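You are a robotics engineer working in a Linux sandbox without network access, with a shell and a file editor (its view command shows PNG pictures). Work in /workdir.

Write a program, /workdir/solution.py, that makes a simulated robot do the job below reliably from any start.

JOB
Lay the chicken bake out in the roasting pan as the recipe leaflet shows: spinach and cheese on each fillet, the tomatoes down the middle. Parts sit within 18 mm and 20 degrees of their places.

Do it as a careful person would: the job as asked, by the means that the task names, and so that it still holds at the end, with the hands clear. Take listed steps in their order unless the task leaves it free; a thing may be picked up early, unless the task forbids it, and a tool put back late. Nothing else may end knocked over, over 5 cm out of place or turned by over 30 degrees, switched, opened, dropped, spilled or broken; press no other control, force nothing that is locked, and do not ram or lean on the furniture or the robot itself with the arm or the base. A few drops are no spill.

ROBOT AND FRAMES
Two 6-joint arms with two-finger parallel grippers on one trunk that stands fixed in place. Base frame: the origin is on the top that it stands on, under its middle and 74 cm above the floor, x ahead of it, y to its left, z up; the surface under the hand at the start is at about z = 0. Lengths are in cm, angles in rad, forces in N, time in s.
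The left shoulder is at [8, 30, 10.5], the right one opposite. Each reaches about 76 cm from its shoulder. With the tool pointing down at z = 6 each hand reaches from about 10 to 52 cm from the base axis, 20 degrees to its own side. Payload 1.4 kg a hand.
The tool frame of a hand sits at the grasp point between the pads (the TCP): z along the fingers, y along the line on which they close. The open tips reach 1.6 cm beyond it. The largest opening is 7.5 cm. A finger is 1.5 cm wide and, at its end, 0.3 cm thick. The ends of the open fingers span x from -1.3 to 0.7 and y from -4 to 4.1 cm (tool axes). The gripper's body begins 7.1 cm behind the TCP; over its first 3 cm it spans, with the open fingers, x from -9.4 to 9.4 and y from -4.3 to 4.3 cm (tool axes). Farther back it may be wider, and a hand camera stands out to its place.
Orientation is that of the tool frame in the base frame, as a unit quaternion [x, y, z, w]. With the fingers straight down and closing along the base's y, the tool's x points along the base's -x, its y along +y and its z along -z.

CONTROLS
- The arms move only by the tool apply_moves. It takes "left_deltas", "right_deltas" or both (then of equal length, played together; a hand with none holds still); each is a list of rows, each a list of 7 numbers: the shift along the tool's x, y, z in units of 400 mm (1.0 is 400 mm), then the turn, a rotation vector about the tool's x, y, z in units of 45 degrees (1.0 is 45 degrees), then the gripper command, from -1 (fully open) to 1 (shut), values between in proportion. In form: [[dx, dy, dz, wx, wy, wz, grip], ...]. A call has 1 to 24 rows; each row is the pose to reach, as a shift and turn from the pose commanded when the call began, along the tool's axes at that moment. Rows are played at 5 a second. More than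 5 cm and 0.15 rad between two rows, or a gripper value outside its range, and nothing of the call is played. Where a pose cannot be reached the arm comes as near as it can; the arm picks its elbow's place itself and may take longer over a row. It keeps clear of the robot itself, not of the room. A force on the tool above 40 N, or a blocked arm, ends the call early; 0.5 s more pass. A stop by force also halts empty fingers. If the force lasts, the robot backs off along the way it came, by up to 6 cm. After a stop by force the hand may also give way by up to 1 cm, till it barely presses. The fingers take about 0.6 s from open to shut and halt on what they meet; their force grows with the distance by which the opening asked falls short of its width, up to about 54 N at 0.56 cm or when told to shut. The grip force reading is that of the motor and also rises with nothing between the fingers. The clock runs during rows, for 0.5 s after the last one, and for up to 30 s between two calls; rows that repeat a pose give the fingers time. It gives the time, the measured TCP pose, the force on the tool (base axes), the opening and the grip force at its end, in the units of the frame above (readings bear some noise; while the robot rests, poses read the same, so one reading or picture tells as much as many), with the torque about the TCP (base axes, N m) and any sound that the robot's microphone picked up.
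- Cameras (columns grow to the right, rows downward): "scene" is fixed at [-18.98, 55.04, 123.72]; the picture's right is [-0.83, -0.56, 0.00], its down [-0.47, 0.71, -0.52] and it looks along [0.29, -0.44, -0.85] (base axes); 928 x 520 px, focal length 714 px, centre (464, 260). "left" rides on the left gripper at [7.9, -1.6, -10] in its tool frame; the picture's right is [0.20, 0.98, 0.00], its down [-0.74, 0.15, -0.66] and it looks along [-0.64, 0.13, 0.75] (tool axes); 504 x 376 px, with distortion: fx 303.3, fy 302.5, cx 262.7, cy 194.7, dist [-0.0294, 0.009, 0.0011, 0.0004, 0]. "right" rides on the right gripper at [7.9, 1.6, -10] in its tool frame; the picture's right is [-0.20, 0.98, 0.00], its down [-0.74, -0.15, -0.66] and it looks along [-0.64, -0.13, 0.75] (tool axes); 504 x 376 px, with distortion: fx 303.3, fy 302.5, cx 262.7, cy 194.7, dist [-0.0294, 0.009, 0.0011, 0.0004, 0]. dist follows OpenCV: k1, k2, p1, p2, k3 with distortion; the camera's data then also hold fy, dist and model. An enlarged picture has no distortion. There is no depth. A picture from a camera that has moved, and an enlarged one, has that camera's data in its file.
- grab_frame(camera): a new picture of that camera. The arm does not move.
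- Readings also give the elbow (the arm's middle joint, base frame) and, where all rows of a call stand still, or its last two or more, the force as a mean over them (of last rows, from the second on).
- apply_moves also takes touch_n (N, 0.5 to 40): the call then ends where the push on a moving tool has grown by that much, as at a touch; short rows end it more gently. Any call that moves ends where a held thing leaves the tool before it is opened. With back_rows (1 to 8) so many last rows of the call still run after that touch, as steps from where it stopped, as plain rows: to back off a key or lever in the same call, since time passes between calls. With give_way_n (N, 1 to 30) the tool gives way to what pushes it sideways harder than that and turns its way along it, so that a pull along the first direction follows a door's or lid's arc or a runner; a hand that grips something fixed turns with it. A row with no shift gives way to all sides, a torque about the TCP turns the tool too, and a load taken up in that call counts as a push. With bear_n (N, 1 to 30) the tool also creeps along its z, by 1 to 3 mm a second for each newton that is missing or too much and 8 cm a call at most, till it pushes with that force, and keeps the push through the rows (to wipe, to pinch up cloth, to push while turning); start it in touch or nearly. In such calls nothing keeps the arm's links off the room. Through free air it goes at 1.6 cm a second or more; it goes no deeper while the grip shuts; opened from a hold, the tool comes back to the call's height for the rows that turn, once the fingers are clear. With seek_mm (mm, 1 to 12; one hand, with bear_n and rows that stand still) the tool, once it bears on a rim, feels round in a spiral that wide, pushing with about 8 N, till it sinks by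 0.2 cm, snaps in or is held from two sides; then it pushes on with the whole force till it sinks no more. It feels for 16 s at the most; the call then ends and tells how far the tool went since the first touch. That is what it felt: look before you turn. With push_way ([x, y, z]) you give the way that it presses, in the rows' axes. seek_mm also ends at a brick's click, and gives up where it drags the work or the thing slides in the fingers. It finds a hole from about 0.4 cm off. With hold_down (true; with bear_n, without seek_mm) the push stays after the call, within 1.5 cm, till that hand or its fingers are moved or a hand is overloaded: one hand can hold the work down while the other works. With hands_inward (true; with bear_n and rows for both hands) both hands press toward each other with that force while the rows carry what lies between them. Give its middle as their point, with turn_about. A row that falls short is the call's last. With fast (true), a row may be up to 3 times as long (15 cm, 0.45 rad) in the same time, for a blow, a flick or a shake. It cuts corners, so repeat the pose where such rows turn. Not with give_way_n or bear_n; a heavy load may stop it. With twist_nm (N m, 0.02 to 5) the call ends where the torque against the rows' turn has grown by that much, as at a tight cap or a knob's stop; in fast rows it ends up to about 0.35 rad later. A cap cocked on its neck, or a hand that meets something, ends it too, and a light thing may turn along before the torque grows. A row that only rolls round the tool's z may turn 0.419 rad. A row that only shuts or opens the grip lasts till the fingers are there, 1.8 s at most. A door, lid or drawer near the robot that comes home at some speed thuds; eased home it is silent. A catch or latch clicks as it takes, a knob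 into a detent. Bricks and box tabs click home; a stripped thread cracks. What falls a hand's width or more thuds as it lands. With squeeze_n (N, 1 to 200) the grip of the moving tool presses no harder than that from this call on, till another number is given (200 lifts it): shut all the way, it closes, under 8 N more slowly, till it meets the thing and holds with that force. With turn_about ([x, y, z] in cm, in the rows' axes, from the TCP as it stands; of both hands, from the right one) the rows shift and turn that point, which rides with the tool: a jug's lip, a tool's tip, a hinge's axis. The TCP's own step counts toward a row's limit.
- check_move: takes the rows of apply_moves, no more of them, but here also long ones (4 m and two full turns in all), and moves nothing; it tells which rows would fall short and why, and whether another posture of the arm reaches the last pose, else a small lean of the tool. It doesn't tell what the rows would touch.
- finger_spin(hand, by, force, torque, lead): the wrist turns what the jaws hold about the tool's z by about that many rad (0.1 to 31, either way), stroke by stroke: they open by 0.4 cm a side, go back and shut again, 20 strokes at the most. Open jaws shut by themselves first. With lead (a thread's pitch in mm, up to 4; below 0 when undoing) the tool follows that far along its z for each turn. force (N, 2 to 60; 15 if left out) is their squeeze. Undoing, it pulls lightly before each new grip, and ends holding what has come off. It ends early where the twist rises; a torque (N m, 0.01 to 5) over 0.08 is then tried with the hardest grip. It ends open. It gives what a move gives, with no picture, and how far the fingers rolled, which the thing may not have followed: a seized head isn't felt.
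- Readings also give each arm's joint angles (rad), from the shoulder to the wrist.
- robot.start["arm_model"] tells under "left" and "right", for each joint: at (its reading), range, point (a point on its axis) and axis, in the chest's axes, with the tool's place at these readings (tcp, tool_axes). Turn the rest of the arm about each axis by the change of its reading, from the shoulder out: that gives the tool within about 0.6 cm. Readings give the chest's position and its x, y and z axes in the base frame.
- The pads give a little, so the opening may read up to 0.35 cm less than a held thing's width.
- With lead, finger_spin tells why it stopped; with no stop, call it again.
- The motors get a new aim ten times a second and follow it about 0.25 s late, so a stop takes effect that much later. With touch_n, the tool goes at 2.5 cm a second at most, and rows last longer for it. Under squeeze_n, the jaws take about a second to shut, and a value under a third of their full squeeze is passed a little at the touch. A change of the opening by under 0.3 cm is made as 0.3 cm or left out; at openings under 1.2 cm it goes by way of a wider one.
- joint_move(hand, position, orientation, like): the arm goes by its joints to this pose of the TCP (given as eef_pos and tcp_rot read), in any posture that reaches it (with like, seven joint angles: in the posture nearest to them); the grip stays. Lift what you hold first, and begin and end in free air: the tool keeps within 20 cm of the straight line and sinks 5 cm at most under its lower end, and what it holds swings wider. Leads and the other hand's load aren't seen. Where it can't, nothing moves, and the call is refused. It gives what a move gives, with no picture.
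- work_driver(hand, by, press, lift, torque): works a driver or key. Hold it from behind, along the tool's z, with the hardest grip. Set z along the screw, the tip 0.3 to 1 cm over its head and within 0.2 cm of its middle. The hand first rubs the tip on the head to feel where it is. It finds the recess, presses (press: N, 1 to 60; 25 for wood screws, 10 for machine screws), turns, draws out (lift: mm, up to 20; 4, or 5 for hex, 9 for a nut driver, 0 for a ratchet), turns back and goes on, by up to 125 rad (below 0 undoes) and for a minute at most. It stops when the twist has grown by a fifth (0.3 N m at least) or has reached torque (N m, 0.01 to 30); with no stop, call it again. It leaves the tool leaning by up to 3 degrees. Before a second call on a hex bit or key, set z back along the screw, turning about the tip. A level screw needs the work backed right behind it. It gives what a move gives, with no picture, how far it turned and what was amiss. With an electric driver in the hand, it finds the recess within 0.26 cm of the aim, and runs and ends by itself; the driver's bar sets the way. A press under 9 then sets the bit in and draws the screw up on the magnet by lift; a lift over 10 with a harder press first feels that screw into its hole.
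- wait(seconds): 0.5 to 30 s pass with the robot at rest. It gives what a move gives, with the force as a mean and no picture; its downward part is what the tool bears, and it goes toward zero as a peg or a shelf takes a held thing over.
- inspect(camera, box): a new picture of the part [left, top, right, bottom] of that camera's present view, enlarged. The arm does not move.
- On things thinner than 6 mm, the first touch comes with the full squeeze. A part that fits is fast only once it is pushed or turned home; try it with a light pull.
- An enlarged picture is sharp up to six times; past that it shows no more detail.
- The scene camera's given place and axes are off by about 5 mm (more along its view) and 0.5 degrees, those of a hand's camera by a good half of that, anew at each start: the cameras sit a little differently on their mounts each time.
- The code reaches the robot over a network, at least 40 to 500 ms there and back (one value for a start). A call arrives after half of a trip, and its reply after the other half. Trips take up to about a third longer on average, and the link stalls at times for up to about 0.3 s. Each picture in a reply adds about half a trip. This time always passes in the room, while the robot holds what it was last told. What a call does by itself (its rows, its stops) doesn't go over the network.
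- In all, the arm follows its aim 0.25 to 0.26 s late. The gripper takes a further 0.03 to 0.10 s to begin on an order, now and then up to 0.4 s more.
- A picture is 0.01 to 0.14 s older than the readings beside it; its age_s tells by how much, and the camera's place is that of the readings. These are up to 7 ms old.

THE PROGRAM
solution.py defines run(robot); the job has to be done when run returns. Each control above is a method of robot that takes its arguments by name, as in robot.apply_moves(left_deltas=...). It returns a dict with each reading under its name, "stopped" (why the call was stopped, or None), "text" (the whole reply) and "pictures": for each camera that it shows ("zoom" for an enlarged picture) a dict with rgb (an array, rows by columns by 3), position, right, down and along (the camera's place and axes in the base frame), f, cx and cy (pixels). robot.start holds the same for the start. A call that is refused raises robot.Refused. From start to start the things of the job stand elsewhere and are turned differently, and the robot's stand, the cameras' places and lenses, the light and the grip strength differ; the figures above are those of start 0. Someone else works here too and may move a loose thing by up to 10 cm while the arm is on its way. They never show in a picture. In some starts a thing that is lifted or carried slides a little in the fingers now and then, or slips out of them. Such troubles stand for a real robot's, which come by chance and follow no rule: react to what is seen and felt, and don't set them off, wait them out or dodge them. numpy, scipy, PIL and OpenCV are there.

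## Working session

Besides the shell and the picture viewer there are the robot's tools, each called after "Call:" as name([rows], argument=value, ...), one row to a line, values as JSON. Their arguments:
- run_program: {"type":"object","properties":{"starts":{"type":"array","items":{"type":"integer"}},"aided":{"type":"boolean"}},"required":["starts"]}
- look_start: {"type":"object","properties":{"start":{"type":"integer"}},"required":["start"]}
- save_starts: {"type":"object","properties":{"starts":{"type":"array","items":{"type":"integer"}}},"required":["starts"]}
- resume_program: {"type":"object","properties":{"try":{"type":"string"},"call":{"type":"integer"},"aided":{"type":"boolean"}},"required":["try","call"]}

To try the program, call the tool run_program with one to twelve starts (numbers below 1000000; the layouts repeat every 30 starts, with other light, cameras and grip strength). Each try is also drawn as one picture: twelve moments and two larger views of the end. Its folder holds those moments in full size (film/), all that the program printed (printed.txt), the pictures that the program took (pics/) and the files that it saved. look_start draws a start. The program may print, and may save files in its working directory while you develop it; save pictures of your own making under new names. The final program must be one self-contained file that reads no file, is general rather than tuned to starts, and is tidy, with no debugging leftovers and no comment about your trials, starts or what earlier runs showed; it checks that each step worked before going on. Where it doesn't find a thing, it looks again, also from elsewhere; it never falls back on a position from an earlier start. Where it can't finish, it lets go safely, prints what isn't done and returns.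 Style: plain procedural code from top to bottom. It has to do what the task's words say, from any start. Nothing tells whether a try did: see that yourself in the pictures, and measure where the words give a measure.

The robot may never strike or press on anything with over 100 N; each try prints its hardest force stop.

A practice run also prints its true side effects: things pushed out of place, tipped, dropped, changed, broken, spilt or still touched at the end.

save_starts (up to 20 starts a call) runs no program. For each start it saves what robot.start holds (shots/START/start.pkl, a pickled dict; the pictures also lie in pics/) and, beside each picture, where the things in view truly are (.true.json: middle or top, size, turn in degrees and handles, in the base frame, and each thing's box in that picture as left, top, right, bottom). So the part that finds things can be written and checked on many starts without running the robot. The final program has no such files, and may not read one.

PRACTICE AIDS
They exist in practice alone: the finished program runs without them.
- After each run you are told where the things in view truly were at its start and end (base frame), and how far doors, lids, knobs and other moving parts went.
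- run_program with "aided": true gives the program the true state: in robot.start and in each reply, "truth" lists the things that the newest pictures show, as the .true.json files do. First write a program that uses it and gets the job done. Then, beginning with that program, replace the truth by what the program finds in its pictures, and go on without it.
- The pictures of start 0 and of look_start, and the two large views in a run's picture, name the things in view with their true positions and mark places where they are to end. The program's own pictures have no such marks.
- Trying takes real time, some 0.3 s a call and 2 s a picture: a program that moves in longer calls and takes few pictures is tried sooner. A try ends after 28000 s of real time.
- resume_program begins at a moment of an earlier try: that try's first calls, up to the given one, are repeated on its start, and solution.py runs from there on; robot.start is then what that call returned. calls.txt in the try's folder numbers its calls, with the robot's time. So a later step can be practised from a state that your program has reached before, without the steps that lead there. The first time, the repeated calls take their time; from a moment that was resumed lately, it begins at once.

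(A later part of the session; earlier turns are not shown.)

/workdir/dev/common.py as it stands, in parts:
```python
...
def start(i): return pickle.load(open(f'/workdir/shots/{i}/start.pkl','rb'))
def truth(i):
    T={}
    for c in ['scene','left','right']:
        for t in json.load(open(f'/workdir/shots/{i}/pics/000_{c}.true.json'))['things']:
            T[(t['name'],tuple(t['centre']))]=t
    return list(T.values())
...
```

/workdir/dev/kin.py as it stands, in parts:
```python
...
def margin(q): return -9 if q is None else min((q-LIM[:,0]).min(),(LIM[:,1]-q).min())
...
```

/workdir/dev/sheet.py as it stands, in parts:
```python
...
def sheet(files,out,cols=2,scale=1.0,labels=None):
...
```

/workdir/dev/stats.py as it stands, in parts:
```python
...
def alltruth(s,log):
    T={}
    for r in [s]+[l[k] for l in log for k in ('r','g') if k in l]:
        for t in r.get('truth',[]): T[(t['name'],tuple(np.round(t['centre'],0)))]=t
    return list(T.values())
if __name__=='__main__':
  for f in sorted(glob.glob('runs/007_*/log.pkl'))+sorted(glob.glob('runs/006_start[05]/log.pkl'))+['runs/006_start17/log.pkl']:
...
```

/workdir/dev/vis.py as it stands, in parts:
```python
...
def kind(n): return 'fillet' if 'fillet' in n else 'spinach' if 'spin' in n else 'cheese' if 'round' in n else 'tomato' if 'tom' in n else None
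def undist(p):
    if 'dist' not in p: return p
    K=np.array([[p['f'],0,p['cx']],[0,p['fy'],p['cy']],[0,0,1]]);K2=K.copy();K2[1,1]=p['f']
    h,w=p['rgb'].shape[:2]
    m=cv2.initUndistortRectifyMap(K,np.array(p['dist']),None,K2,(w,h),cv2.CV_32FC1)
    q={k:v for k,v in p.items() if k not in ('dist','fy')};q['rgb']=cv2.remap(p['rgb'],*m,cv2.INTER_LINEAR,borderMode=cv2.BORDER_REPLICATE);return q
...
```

View /workdir/dev/a.png

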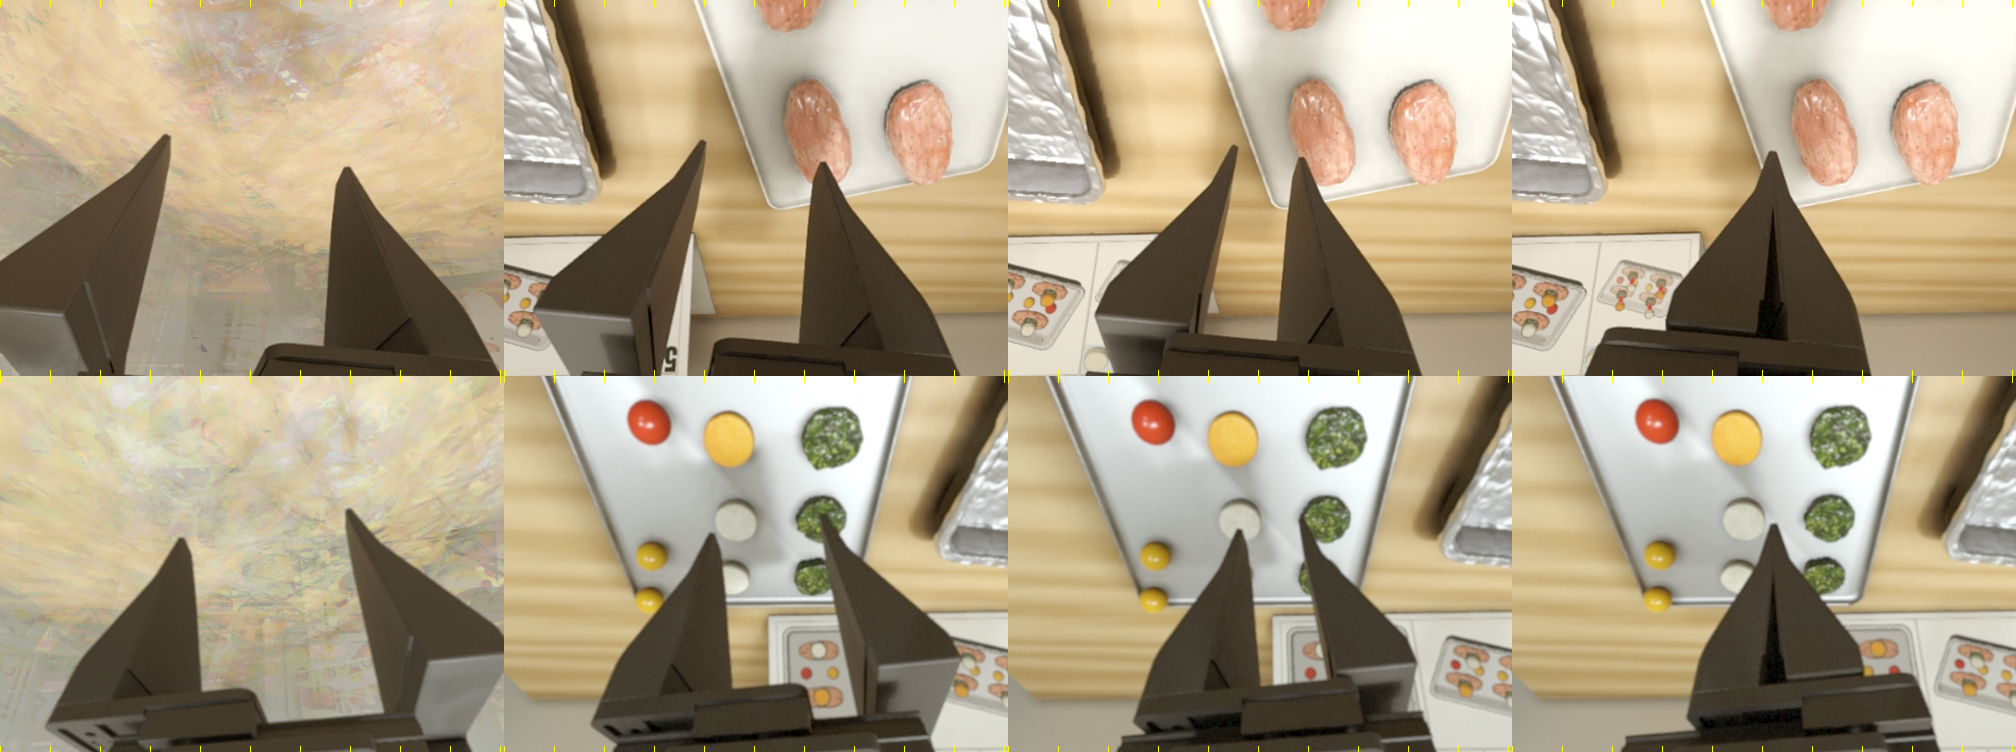

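```bash
cd /workdir; mkdir -p src; cat > src/a_facts.py <<'E'
"""Lay the chicken bake out in the roasting pan as the recipe leaflet shows.

The hand cameras survey the table, and the same pictures calibrate the arms. Each piece is then
looked at, picked, carried, set down and looked at again. Lengths are in cm, angles in rad.
"""
import cv2
import numpy as np
from scipy.linalg import block_diag
from scipy.spatial.transform import Rotation

# ---------------------------------------------------------------- the recipe and the things

# The leaflet's steps in their order: piece, and place in the pan's frame (x along its long side).
CORNERS = [(-6.5, 5.5), (6.5, -5.5), (6.5, 5.5), (-6.5, -5.5)]
RECIPE = [
    [('fillet', c) for c in CORNERS],
    [('red tomato', (-9.9, 0)), ('yellow tomato', (-3.3, 0)),
     ('yellow tomato', (3.3, 0)), ('red tomato', (9.9, 0))],
    [('spinach', c) for c in CORNERS],
    [('mozzarella', c) for c in CORNERS[:2]] + [('cheddar', c) for c in CORNERS[2:]],
]


def circle(radius, n=32):
    a = np.arange(n) * 2 * np.pi / n
    return radius * np.c_[np.cos(a), np.sin(a)]


def rounded_box(length, width, radius):
    a = np.linspace(0, np.pi / 2, 7)
    arc = np.c_[np.cos(a), np.sin(a)] * radius + [length / 2 - radius, width / 2 - radius]
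    return np.vstack([arc, arc[::-1] * [-1, 1], -arc, arc[::-1] * [1, -1]])


def solid(outline, layers):
    """Points on a convex body: its outline, scaled, at several heights."""
    return np.vstack([np.c_[outline * scale, np.full(len(outline), z)] for scale, z in layers])


# A fillet's narrow end points along its x.
FILLET_SIDE = np.array([[-5.05, 0.45], [-4.85, 1.05], [-4.5, 1.48], [-4, 1.83], [-3, 2.2], [-2, 2.4],
                        [-1, 2.4], [0, 2.36], [1, 2.28], [2, 2.17], [3, 1.92], [4, 1.46],
                        [4.5, 1.18], [4.9, 0.75], [5.05, 0.3]])
OUTLINE = {
    'fillet': np.vstack([FILLET_SIDE, FILLET_SIDE[::-1] * [1, -1]]),
    'red tomato': circle(1.45), 'yellow tomato': circle(1.45), 'spinach': circle(2.15),
    'mozzarella': circle(1.85), 'cheddar': circle(1.85),
    'pan': rounded_box(31, 23, 2.6),
    'fillet tray': rounded_box(24, 29, 1.6), 'topping tray': rounded_box(24, 29, 1.6),
}
HEIGHT = {'fillet': 2.2, 'red tomato': 2.6, 'yellow tomato': 2.6, 'spinach': 1.6, 'mozzarella': 1.5,
          'cheddar': 1.5, 'pan': 4.0, 'fillet tray': 1.1, 'topping tray': 1.1}
PIECES = ['fillet', 'red tomato', 'yellow tomato', 'spinach', 'mozzarella', 'cheddar']
VESSELS = ['pan', 'fillet tray', 'topping tray']
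FLOOR = 0.4  # thickness of a vessel's bottom

# What makes a thing's edge in a picture, from its underside up. White cheese shows only its top.
BALL = [(np.cos(a), 1.3 + 1.3 * np.sin(a)) for a in np.linspace(-1.4, 1.4, 11)]
LAYERS = {
    'fillet': [((0.95, 0.88), 0.05), (1, 0.8), ((0.94, 0.92), 1.55), ((0.8, 0.72), 2.1)],
    'red tomato': BALL, 'yellow tomato': BALL,
    'spinach': [(0.97, 0.05), (1, 0.8), (0.95, 1.55)],
    'mozzarella': [(0.95, 1.45)],
    'cheddar': [(0.93, 0), (1, 0.2), (1, 1.3), (0.93, 1.5)],
    'pan': [(1, 3.8)], 'fillet tray': [(1, 1.0)], 'topping tray': [(1, 1.0)],
}
BODY = {name: solid(OUTLINE[name], LAYERS[name]) for name in LAYERS}

# ---------------------------------------------------------------- the robot

HANDS = ('left', 'right')
SIDE = {'left': -1, 'right': 1}
BASE = {'left': np.array([6.0, 30.0, 10.5]), 'right': np.array([6.0, -30.0, 10.5])}
JOINT_LOW = np.array([-2.5, -1.536, 0.035, -1.536, -1.53, -2.06])
JOINT_HIGH = np.array([2.5, 2.06, 3.054, 1.536, 1.53, 2.06])
SHOULDER, UPPER_ARM, FOREARM, WRIST, ELBOW_BEND = 2.0, 26.4, 25.22, 7.4, 0.2402
WRIST_TO_TCP = np.array([4.4, 0.0, 16.63])
TIP = 1.6  # how far the fingertips reach beyond the TCP
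WIDE_OPEN = 7.5

# The right hand's camera in its tool frame (columns: right, down, along); the left one mirrors it.
CAMERA_PLACE = {hand: np.array([7.9, 1.6 * SIDE[hand], -10.0]) for hand in HANDS}
CAMERA_AXES = {'right': np.array([[-0.2032, -0.7393, -0.6419], [0.9791, -0.1524, -0.1345],
                                  [0.0017, -0.6558, 0.7549]])}
CAMERA_AXES['left'] = CAMERA_AXES['right'] * [[-1, 1, 1], [1, -1, -1], [-1, 1, 1]]

# Cross sections of a finger in the tool frame: z, least x, greatest x, thickness.
FINGER = np.array([[1.6, -0.7, 0.7, 0.3], [-1.0, -2.0, 0.9, 0.9], [-4.0, -4.5, 1.3, 2.2],
                   [-6.0, -8.5, 1.6, 3.0]])


def turn(axis, angle):
    """Rotation matrix about x, y or z (0, 1, 2); a stack of them for an array of angles."""
    i, j = (axis + 1) % 3, (axis + 2) % 3
    rot = np.zeros(np.shape(angle) + (3, 3))
    rot[..., axis, axis] = 1
    rot[..., i, i] = rot[..., j, j] = np.cos(angle)
    rot[..., j, i] = np.sin(angle)
    rot[..., i, j] = -np.sin(angle)
    return rot


def wrap(angle):
    return (angle + np.pi) % (2 * np.pi) - np.pi


def attitude(heading, tilt):
    """Fingers down and closing level, across the heading; tilt swings their tips along it."""
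    return turn(2, heading) @ turn(1, np.pi - tilt)


def forward(hand, q):
    """Place and axes of the tool for the six joint angles."""
    fore = q[1] + q[2] - ELBOW_BEND
    pitch = q[1] + q[2] + q[3]
    out = SHOULDER + UPPER_ARM * np.sin(q[1]) + FOREARM * np.sin(fore) + WRIST * np.sin(pitch)
    up = UPPER_ARM * np.cos(q[1]) + FOREARM * np.cos(fore) + WRIST * np.cos(pitch)
    rot = turn(2, q[0]) @ turn(1, pitch) @ turn(0, q[4]) @ turn(2, q[5])
    return BASE[hand] + [out * np.cos(q[0]), out * np.sin(q[0]), up] + rot @ WRIST_TO_TCP, rot


def inverse(hand, place, rot):
    """Joint angles for one tool pose or a stack of them; NaN beyond the arm's length."""
    w = place - rot @ WRIST_TO_TCP - BASE[hand]
    q0 = np.arctan2(w[..., 1], w[..., 0])
    m = turn(2, -q0) @ rot
    pitch = np.arctan2(m[..., 0, 2], m[..., 2, 2]) % (2 * np.pi)
    out = np.hypot(w[..., 0], w[..., 1]) - SHOULDER - WRIST * np.sin(pitch)
    up = w[..., 2] - WRIST * np.cos(pitch)
    cos = (out ** 2 + up ** 2 - UPPER_ARM ** 2 - FOREARM ** 2) / (2 * UPPER_ARM * FOREARM)
    bend = np.arccos(np.where(abs(cos) <= 1, cos, np.nan))
    q1 = np.arctan2(out, up) - np.arctan2(FOREARM * np.sin(bend), UPPER_ARM + FOREARM * cos)
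    q2 = bend + ELBOW_BEND
    return np.stack([q0, q1, q2, pitch - q1 - q2, -np.arcsin(np.clip(m[..., 1, 2], -1, 1)),
                     np.arctan2(m[..., 1, 0], m[..., 1, 1])], -1)


def joint_room(q):
    """How far the tightest joint is from its limit; below zero where the pose is out of reach."""
    return np.nan_to_num(np.minimum(q - JOINT_LOW, JOINT_HIGH - q), nan=-9).min(-1)


def read_joints(hand, reply):
    a, side = reply[hand + '_joint angles'], SIDE[hand]
    return np.array([side * a[0], a[1], a[3], a[4], side * (a[5] - np.pi / 2), side * a[6]])


def finger_sections(gap, side):
    """The four corners of each cross section of one finger, in the tool frame."""
    return np.array([[[x, side * (gap / 2 + y), z] for x in (low, high) for y in (0, thick)]
                     for z, low, high, thick in FINGER])


E
cat > dev/t1.py <<'E'
from stats import *
exec(open('src/a_facts.py').read())
for i in range(20):
    s=start(i);print(i,s['chest position'],np.round(s['arm_model']['right']['tcp'],1) if isinstance(s['arm_model']['right'],dict) else '',[(t['name'][:5],t['size'][:2]) for t in truth(i) if 'tray' in t['name'] or 'pan' in t['name']], set(t['name'] for t in truth(i) if not kind(t['name']) and 'tray' not in t['name'] and 'pan' not in t['name']))
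s,log=pickle.load(open('runs/006_start2/log.pkl','rb'))
ims=[]
for h in HANDS:
    L=[l for l in log if l['h']==h]
    for l in L[-4:-1]:
        p=undist(l['g']['pictures'][h]);im=(255*(p['rgb']/255)**.6).astype(np.uint8)[:,:,::-1].copy()
        for sd in (-1,1):
            S=finger_sections(l['r'][h+'_finger_gap'],sd);c=(S-CAMERA_PLACE[h])@CAMERA_AXES[h];u=c[...,:2]/c[...,2:]*p['f']+[p['cx'],p['cy']]
            for k in range(3): cv2.polylines(im,[cv2.convexHull(u[k:k+2].reshape(-1,2).astype(np.int32))],True,(0,255,0))
        ims.append(im)
sheet(ims,'dev/a.png',cols=3)
E
python dev/t1.py
```

```text
0 [-0.02, -0.0, 10.49] [ 39.9 -29.7   2.6] [('foil-', [31.0, 23.0]), ('steel', [24.0, 29.0])] set()
1 [-0.0, 0.01, 10.48] [ 39.9 -29.7   2.6] [('foil-', [31.0, 23.0])] set()
2 [-0.01, 0.01, 10.5] [ 40.  -29.6   2.6] [('foil-', [31.0, 23.0])] set()
3 [-0.01, 0.01, 10.53] [ 39.9 -29.7   2.6] [('foil-', [31.0, 23.0])] set()
4 [-0.01, -0.0, 10.5] [ 40.  -29.7   2.6] [('foil-', [31.0, 23.0])] set()
5 [-0.01, 0.0, 10.49] [ 40.  -29.7   2.6] [('foil-', [31.0, 23.0])] set()
6 [-0.0, 0.01, 10.5] [ 39.9 -29.7   2.6] [('foil-', [31.0, 23.0])] set()
7 [0.01, 0.0, 10.49] [ 40.  -29.8   2.6] [('foil-', [31.0, 23.0])] set()
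8 [0.01, 0.01, 10.49] [ 40.  -29.7   2.5] [('foil-', [31.0, 23.0])] set()
9 [-0.02, 0.0, 10.51] [ 40.  -29.7   2.6] [('foil-', [31.0, 23.0])] set()
10 [0.01, -0.02, 10.5] [ 39.7 -29.7   2.7] [('foil-', [31.0, 23.0])] set()
11 [-0.0, -0.02, 10.49] [ 40.  -29.8   2.6] [('foil-', [31.0, 23.0])] set()
12 [0.01, 0.01, 10.5] [ 39.9 -29.7   2.6] [('foil-', [31.0, 23.0])] set()
13 [0.0, 0.01, 10.51] [ 40.  -29.7   2.6] [('foil-', [31.0, 23.0])] set()
14 [0.01, 0.01, 10.5] [ 40.  -29.7   2.6] [('foil-', [31.0, 23.0])] set()
15 [0.01, 0.01, 10.5] [ 40.  -29.7   2.6] [('foil-', [31.0, 23.0])] set()
16 [-0.0, 0.01, 10.5] [ 39.7 -29.7   2.5] [('foil-', [31.0, 23.0])] set()
17 [0.01, -0.0, 10.5] [ 40.  -29.6   2.6] [('foil-', [31.0, 23.0])] set()
18 [-0.01, 0.01, 10.51] [ 39.9 -29.6   2.6] [('foil-', [31.0, 23.0])] set()
19 [0.01, 0.02, 10.52] [ 40.  -29.7   2.6] [('foil-', [31.0, 23.0])] set()
```

View /workdir/dev/a.png

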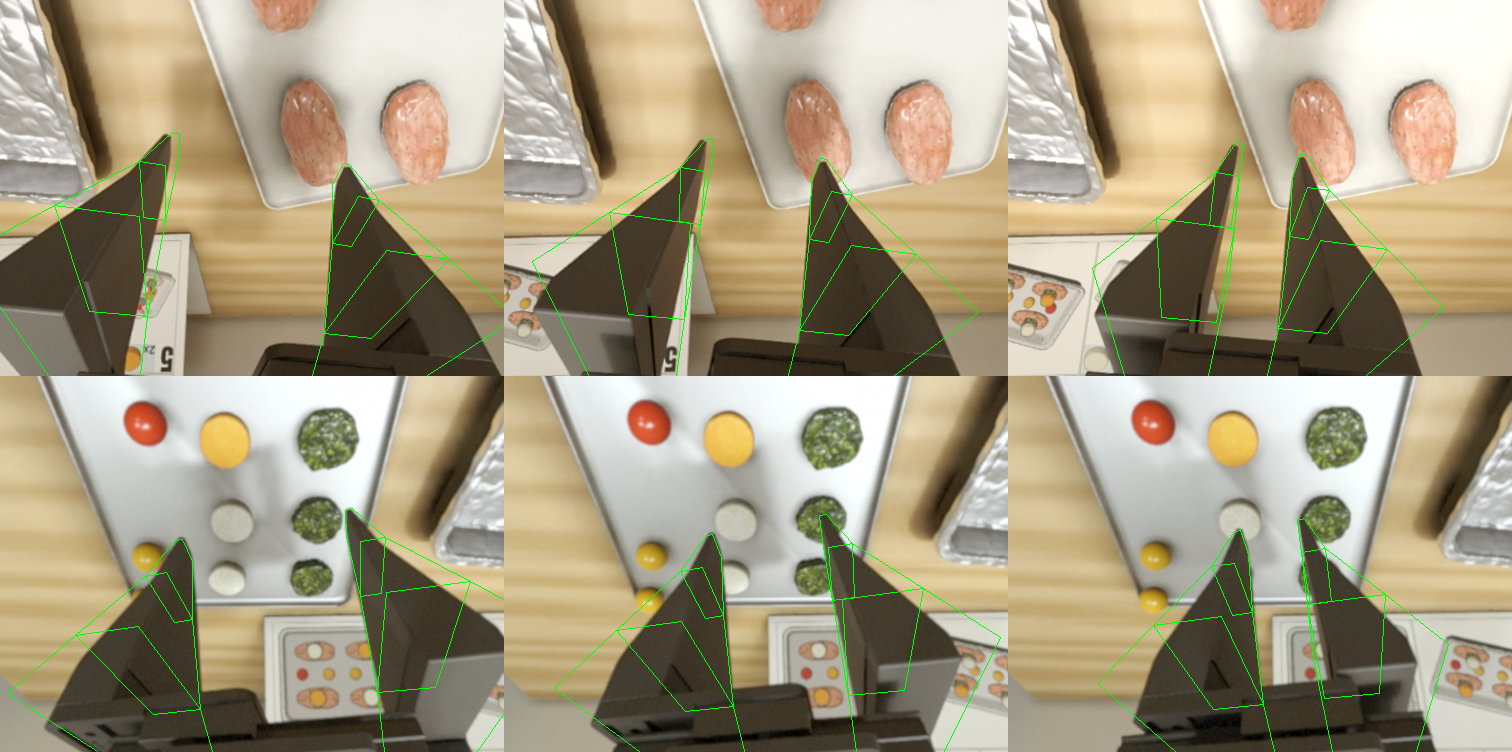

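```bash
cd /workdir; python - <<'E'
import sys; sys.path.insert(0,'dev')
from stats import *
for f in sorted(glob.glob('runs/00[67]_*/log.pkl')):
    s,log=pickle.load(open(f,'rb'));T=alltruth(s,log)
    print(f[5:-8],len(T),[(t['name'][:5],t['size'],t['centre'],t['yaw']) for t in T if 'tray' in t['name']])
E
sed -i 's/^FINGER = .*/FINGER = np.array([[1.6, -0.7, 0.7, 0.3], [-1.0, -2.0, 0.7, 0.85], [-4.0, -4.5, 0.8, 1.9],/; s/\[-6.0, -8.5, 1.6, 3.0\]\])/[-6.0, -8.5, 1.0, 2.7]])/' src/a_facts.py
```

```text
006_start0 20 [('steel', [24.0, 29.0, 1.1], [32.3, -37.5, 0.6], -90.0), ('white', [21.0, 29.0, 1.1], [29.5, 24.6, 0.6], -79.0)]
006_start13 16 []
006_start17 16 []
006_start2 16 []
006_start5 16 []
006_start9 16 []
007_start10 16 []
007_start12 18 [('steel', [24.0, 29.0, 1.1], [37.3, -17.5, 0.6], -90.0)]
007_start13 16 []
007_start16 18 [('steel', [24.0, 29.0, 1.1], [37.3, -27.5, 0.6], -90.0)]
007_start2 16 []
007_start4 16 []
007_start9 16 []
```

```bash
cd /workdir; sed -i "s/'fillet tray': rounded_box(24, 29, 1.6)/'fillet tray': rounded_box(21, 29, 1.6)/" src/a_facts.py
cat > src/b_world.py <<'E'
# ---------------------------------------------------------------- what is known of the world

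# One vector with its covariance holds each arm's errors and each thing's x, y, underside z and yaw.
OFFSETS, SHIFT, MOUNT_TURN, MOUNT_SHIFT = slice(0, 6), slice(6, 9), slice(9, 12), slice(12, 15)
EDGE_BIAS = {name: 15 + k for k, name in enumerate(BODY)}
ARM_DOUBT = np.r_[np.radians([1.5, 1.5, 1.5, 4, 2.5, 2.5]), [0.5] * 3, [0.005] * 3, [0.3] * 3,
                  [0.7] * len(BODY)]
ARM_AT = {'left': 0, 'right': len(ARM_DOUBT)}
SWAY_DOUBT = np.radians([0.12, 0.15, 0.15, 0.2, 0.2, 0.2])  # play of the joints, anew in each look

# Maps of the table seen from above: columns along x, rows along y.
CELL, MAP_LOW, MAP_SIZE = 0.25, np.array([-4.0, -68.0]), (288, 592)
GRID = MAP_LOW + CELL * np.dstack(np.meshgrid(np.arange(MAP_SIZE[0]), np.arange(MAP_SIZE[1])))
POSTS = [((6, 30), 4.5, 14), ((6, -30), 4.5, 14), ((0, 0), 6.0, 40)]  # place, radius, height
WALLS = {'pan': [(1.1, 3.0), (1.5, 2.0), (1.9, 1.0), (2.3, FLOOR)],  # steps inward: inset, height
         'fillet tray': [(0.9, FLOOR)], 'topping tray': [(0.9, FLOOR)]}


def new_world(start):
    joints = {hand: read_joints(hand, start) for hand in HANDS}
    return {'x': np.zeros(2 * len(ARM_DOUBT)), 'cov': np.diag(np.tile(ARM_DOUBT, 2) ** 2),
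            'things': [], 'reply': start, 'home': joints, 'aim': dict(joints),
            'gap': dict.fromkeys(HANDS, WIDE_OPEN), 'held': dict.fromkeys(HANDS),
            'sway': dict.fromkeys(HANDS, np.zeros(6)), 'cast': dict.fromkeys(HANDS, np.zeros(2))}


def arm_errors(world, hand):
    return world['x'][ARM_AT[hand]:ARM_AT[hand] + len(ARM_DOUBT)]


def arm_shift(world, hand, errors):
    """The readings place the TCP well at the start posture, whatever the joint offsets are."""
    home = world['home'][hand]
    return errors[SHIFT] + forward(hand, home)[0] - forward(hand, home + errors[OFFSETS])[0]


def true_tool(world, hand, q, errors=None):
    """Where the tool truly is when its joints read q."""
    errors = arm_errors(world, hand) if errors is None else errors
    place, rot = forward(hand, q + errors[OFFSETS])
    return place + arm_shift(world, hand, errors), rot


def joints_for(world, hand, place, rot):
    """The joint readings at which the tool truly has this pose."""
    errors = arm_errors(world, hand)
    q = inverse(hand, place - arm_shift(world, hand, errors), rot)
    return q - errors[OFFSETS] - world['sway'][hand]


def add_thing(world, name, pose, doubt):
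    thing = {'name': name, 'at': len(world['x'])}
    world['x'] = np.r_[world['x'], pose]
    world['cov'] = block_diag(world['cov'], np.diag(np.square(doubt)))
    world['things'].append(thing)
    return thing


def pose_of(world, thing):
    return world['x'][thing['at']:thing['at'] + 4].copy()


def reset_thing(world, thing, pose, doubt):
    part = slice(thing['at'], thing['at'] + 4)
    world['x'][part] = pose
    world['cov'][part, :] = world['cov'][:, part] = 0
    world['cov'][part, part] = np.diag(np.square(doubt))


def piece_doubt(name, height):
    return [1, 1, 0.05 if height < 1 else 0.2, 0.2 if name == 'fillet' else 0.001]


def things_named(world, *names):
    return [thing for thing in world['things'] if thing['name'] in names]


def to_table(pose, points):
    """From a thing's frame to the table's, for points of two or three coordinates."""
    n = np.shape(points)[-1]
    return points @ turn(2, pose[3])[:n, :n].T + pose[:n]


def to_thing(pose, points):
    n = np.shape(points)[-1]
    return (points - pose[:n]) @ turn(2, pose[3])[:n, :n]


def covers(world, thing, spot, margin=0.0):
    """Whether a spot lies inside a thing's outline by more than the margin."""
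    local = to_thing(pose_of(world, thing), spot[:2])
    outline = OUTLINE[thing['name']].astype(np.float32)
    return cv2.pointPolygonTest(outline, (float(local[0]), float(local[1])), True) > margin


def cells(points):
    """Index of the map's cells under the points."""
    index = np.rint((points[..., :2] - MAP_LOW) / CELL).astype(int)
    return np.clip(index[..., 1], 0, MAP_SIZE[1] - 1), np.clip(index[..., 0], 0, MAP_SIZE[0] - 1)


def paint(image, outline, value):
    cv2.fillConvexPoly(image, np.rint((outline - MAP_LOW) / CELL * 16).astype(np.int32), float(value),
                       shift=4)


def relief(world, without=()):
    """Maps of the height of everything on the table, and of which thing is uppermost."""
    height, owner = np.zeros((2, MAP_SIZE[1], MAP_SIZE[0]), np.float32)
    for thing in sorted(world['things'], key=lambda t: (t['name'] in PIECES, pose_of(world, t)[2])):
        if thing in without:
            continue
        name, pose = thing['name'], pose_of(world, thing)
        outline = OUTLINE[name]
        paint(height, to_table(pose, outline), pose[2] + HEIGHT[name])
        paint(owner, to_table(pose, outline), thing['at'])
        for inset, z in WALLS.get(name, []):
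            paint(height, to_table(pose, outline * (1 - inset / outline.max(0))), z)
    for place, radius, z in POSTS:
        paint(height, circle(radius) + place, z)
        paint(owner, circle(radius) + place, 1)
    return height, owner


# ---------------------------------------------------------------- pictures

def ramp(value, zero, one):
    return np.clip((value - zero) / (one - zero), 0, 1)


def make_view(world, hand, picture):
    """A hand camera's picture without distortion, with a map per kind of thing of its colour."""
    f, cx, cy = picture['f'], picture['cx'], picture['cy']
    lens = np.array([[f, 0, cx], [0, picture.get('fy', f), cy], [0, 0, 1]])
    ideal = np.array([[f, 0, cx], [0, f, cy], [0, 0, 1]])
    rgb = cv2.undistort(np.ascontiguousarray(picture['rgb']), lens,
                        np.array(picture.get('dist', np.zeros(5)), float), None, ideal)
    log = np.log(cv2.GaussianBlur(rgb.astype(np.float32), (0, 0), 0.8) + 8)
    light, red, yellow = log.mean(2), log[..., 0] - log[..., 1], log[..., 1] - log[..., 2]
    grey = (red < 0.09) & (red > -0.15) & (abs(yellow) < 0.16) & (light > 4.6) & (light < 5.4)
    if grey.mean() > 0.05:
        world['cast'][hand] = np.array([np.median(red[grey]), np.median(yellow[grey])])
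    red, yellow = red - float(world['cast'][hand][0]), yellow - float(world['cast'][hand][1])
    orange = ramp(yellow - 1.5 * red, 0.2, 0.5) * ramp(red, 0.0, 0.08)
    ink = {'fillet': ramp(red - 0.7 * yellow, 0.0, 0.14) * ramp(red, 1.1, 0.8),
           'red tomato': ramp(red - 0.5 * yellow, 0.25, 0.7),
           'yellow tomato': orange, 'cheddar': orange,
           'spinach': ramp(0.3 * yellow - red, 0.02, 0.16) * ramp(red, 0.12, 0.04),
           'mozzarella': light * 6}
    ink.update(dict.fromkeys(VESSELS, ramp(red + yellow, 0.35, 0.1)))
    view = {'hand': hand, 'q': read_joints(hand, world['reply']), 'sway': np.zeros(6), 'lens': ideal,
            'ink': ink, 'light': light, 'hue': red / np.maximum(yellow, 0.1),
            'gap': world['reply'][hand + '_finger_gap']}
    view['open'] = open_part(view, world['held'][hand])
    return view


def project(view, cam, points):
    eye, axes = cam
    ray = (points - eye) @ axes @ view['lens'].T
    return ray[..., :2] / np.maximum(ray[..., 2:], 1)


def mount(hand, errors):
    """The camera's place and axes in the tool frame."""
    return (CAMERA_PLACE[hand] + errors[MOUNT_SHIFT],
            Rotation.from_rotvec(errors[MOUNT_TURN]).as_matrix() @ CAMERA_AXES[hand])


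def camera(world, view, errors=None, sway=None):
    """The camera's true place and axes over the table."""
    hand = view['hand']
    errors = arm_errors(world, hand) if errors is None else errors
    place, rot = true_tool(world, hand, view['q'] + (view['sway'] if sway is None else sway), errors)
    eye, axes = mount(hand, errors)
    return place + rot @ eye, rot @ axes


def open_part(view, held):
    """Mask of the pixels that show neither the gripper nor what it holds."""
    mask = np.zeros(view['light'].shape, np.uint8)
    mask[3:295, 3:-3] = 1
    parts = [finger_sections(view['gap'], side)[k:k + 2].reshape(-1, 3)
             for side in (-1, 1) for k in range(len(FINGER) - 1)]
    if held:
        parts.append(held['points'])
    cam = CAMERA_PLACE[view['hand']], CAMERA_AXES[view['hand']]
    for part in parts:
        hull = cv2.convexHull(project(view, cam, part).astype(np.int32))
        cv2.fillConvexPoly(mask, hull, 0)
        cv2.polylines(mask, [hull], True, 0, 20)
    return mask.astype(np.float32)


def sample(image, pixels):
    pixels = np.atleast_2d(pixels).astype(np.float32)
    flat = pixels.reshape(-1, 1, 2)
    return cv2.remap(image, flat, None, cv2.INTER_LINEAR).reshape(pixels.shape[:-1])


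def on_plane(view, cam, pixel, z):
    """The point at height z that a pixel shows."""
    eye, axes = cam
    ray = axes @ np.linalg.solve(view['lens'], [*pixel, 1])
    return eye + ray * (z - eye[2]) / ray[2]


def from_above(view, cam, image, z):
    """An image laid onto the map as if all it shows were at height z; zero where seen too flat."""
    eye, axes = cam
    plane = np.array([[CELL, 0, MAP_LOW[0] - eye[0]], [0, CELL, MAP_LOW[1] - eye[1]],
                      [0, 0, z - eye[2]]])
    top = cv2.warpPerspective(image, view['lens'] @ axes.T @ plane, MAP_SIZE,
                              flags=cv2.INTER_LINEAR | cv2.WARP_INVERSE_MAP)
    steep = np.zeros_like(top)
    paint(steep, circle(1.5 * (eye[2] - z)) + eye[:2], 1)
    return top * steep


def band(name, yaw, inner, outer):
    """Averaging kernel over the band between two offsets from a thing's outline."""
    half = OUTLINE[name].max(0)
    size = int((np.linalg.norm(OUTLINE[name], axis=1).max() + max(outer, 0)) / CELL) + 3
    kernel = np.zeros((2 * size + 1, 2 * size + 1), np.float32)
    for offset, value in ((outer, 1), (inner, 0)):
        if offset > -half.min():
            outline = to_table([0, 0, 0, yaw], OUTLINE[name] * (1 + offset / half))
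            cv2.fillConvexPoly(kernel, np.rint((outline / CELL + size) * 16).astype(np.int32), value,
                               shift=4)
    return kernel / kernel.sum()


def smooth(image, kernel):
    return cv2.filter2D(image, -1, kernel, borderType=cv2.BORDER_CONSTANT)


def white_discs(view, cam, shown):
    """Map of how well a closed round edge encloses a plain, bright, colourless spot."""
    light = from_above(view, cam, view['light'], 1.9)
    slope = cv2.Sobel(light, -1, 1, 0, scale=1 / 8) + 1j * cv2.Sobel(light, -1, 0, 1, scale=1 / 8)
    lines = slope ** 2 / (abs(slope) ** 2 + 0.012 ** 2) * cv2.erode(shown, None)
    ring = band('mozzarella', 0, -0.35, 0.2)
    steps = np.arange(len(ring)) - len(ring) // 2
    across = 2 * np.arctan2(steps[:, None], steps[None, :])
    score = (smooth(lines.real.astype(np.float32), ring * np.cos(across))
             + smooth(lines.imag.astype(np.float32), ring * np.sin(across)))
    core = band('mozzarella', 0, -9, -0.8)
    grey = smooth(from_above(view, cam, view['ink']['pan'], 1.9), core)
    plain = smooth(abs(slope).astype(np.float32), core) < 0.02
    return 1.3 * score * plain * (grey > 0.6) * (light > 4.3)


def spot_pieces(world, view):
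    """Likely pieces in a picture: name, pixel and yaw of each."""
    cam = camera(world, view)
    shown = from_above(view, cam, view['open'], 1.9)
    spots = []
    for name in PIECES:
        yaws = np.arange(12) * np.pi / 12 if name == 'fillet' else [0.0]
        ink = from_above(view, cam, view['ink'][name] * view['open'], 1.9)
        if name == 'mozzarella':
            scores = np.array([white_discs(view, cam, shown)])
        else:
            scores = np.array([smooth(ink, band(name, yaw, -9, -0.15))
                               - smooth(ink, band(name, yaw, 0.5, 1.2)) for yaw in yaws])
        best = scores.max(0)
        for row, col in np.argwhere((best > 0.55) & (best == cv2.dilate(best, np.ones((13, 13))))):
            pixel = project(view, cam, np.r_[GRID[row, col], 1.9])
            hue = np.median(sample(view['hue'], pixel + circle(6)))
            if {'yellow tomato': hue < 0.23, 'cheddar': 0.23 <= hue < 0.4}.get(name, True):
                spots.append({'name': name, 'pixel': pixel, 'yaw': yaws[scores[:, row, col].argmax()],
                              'score': best[row, col], 'view': view})
    return spots


E
cat > dev/t2.py <<'E'
from stats import *
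import time
for f in ('a_facts','b_world'): exec(open(f'src/{f}.py').read())
def load(f):
    s,log=pickle.load(open(f,'rb'));T=alltruth(s,log);w=new_world(s);V=[]
    for l in log:
        if l['h'] in HANDS:
            w['reply']=l['r'];v=make_view(w,l['h'],l['g']['pictures'][l['h']]);v['rgb']=undist(l['g']['pictures'][l['h']])['rgb'];V.append(v)
    return w,V,T
COL={'fillet':(255,0,255),'red tomato':(0,0,255),'yellow tomato':(0,255,255),'spinach':(0,255,0),'mozzarella':(255,255,0),'cheddar':(0,128,255)}
if __name__=='__main__':
    w,V,T=load(sys.argv[1]);ims=[];t=time.time()
    for v in V:
        im=v['rgb'][:300,:,::-1].copy()
        for sp in spot_pieces(w,v):
            u=tuple(sp['pixel'].astype(int));cv2.circle(im,u,12,(0,0,0),6);cv2.circle(im,u,12,COL[sp['name']],3);cv2.putText(im,'%d'%(sp['score']*100),(u[0]+14,u[1]),0,.7,(255,0,0),2)
        ims.append(im)
    print(time.time()-t)
    sheet(ims,'dev/a.png',cols=5,scale=.6)
E
python dev/t2.py runs/007_start10/log.pkl
```

```text
9.222962617874146
```

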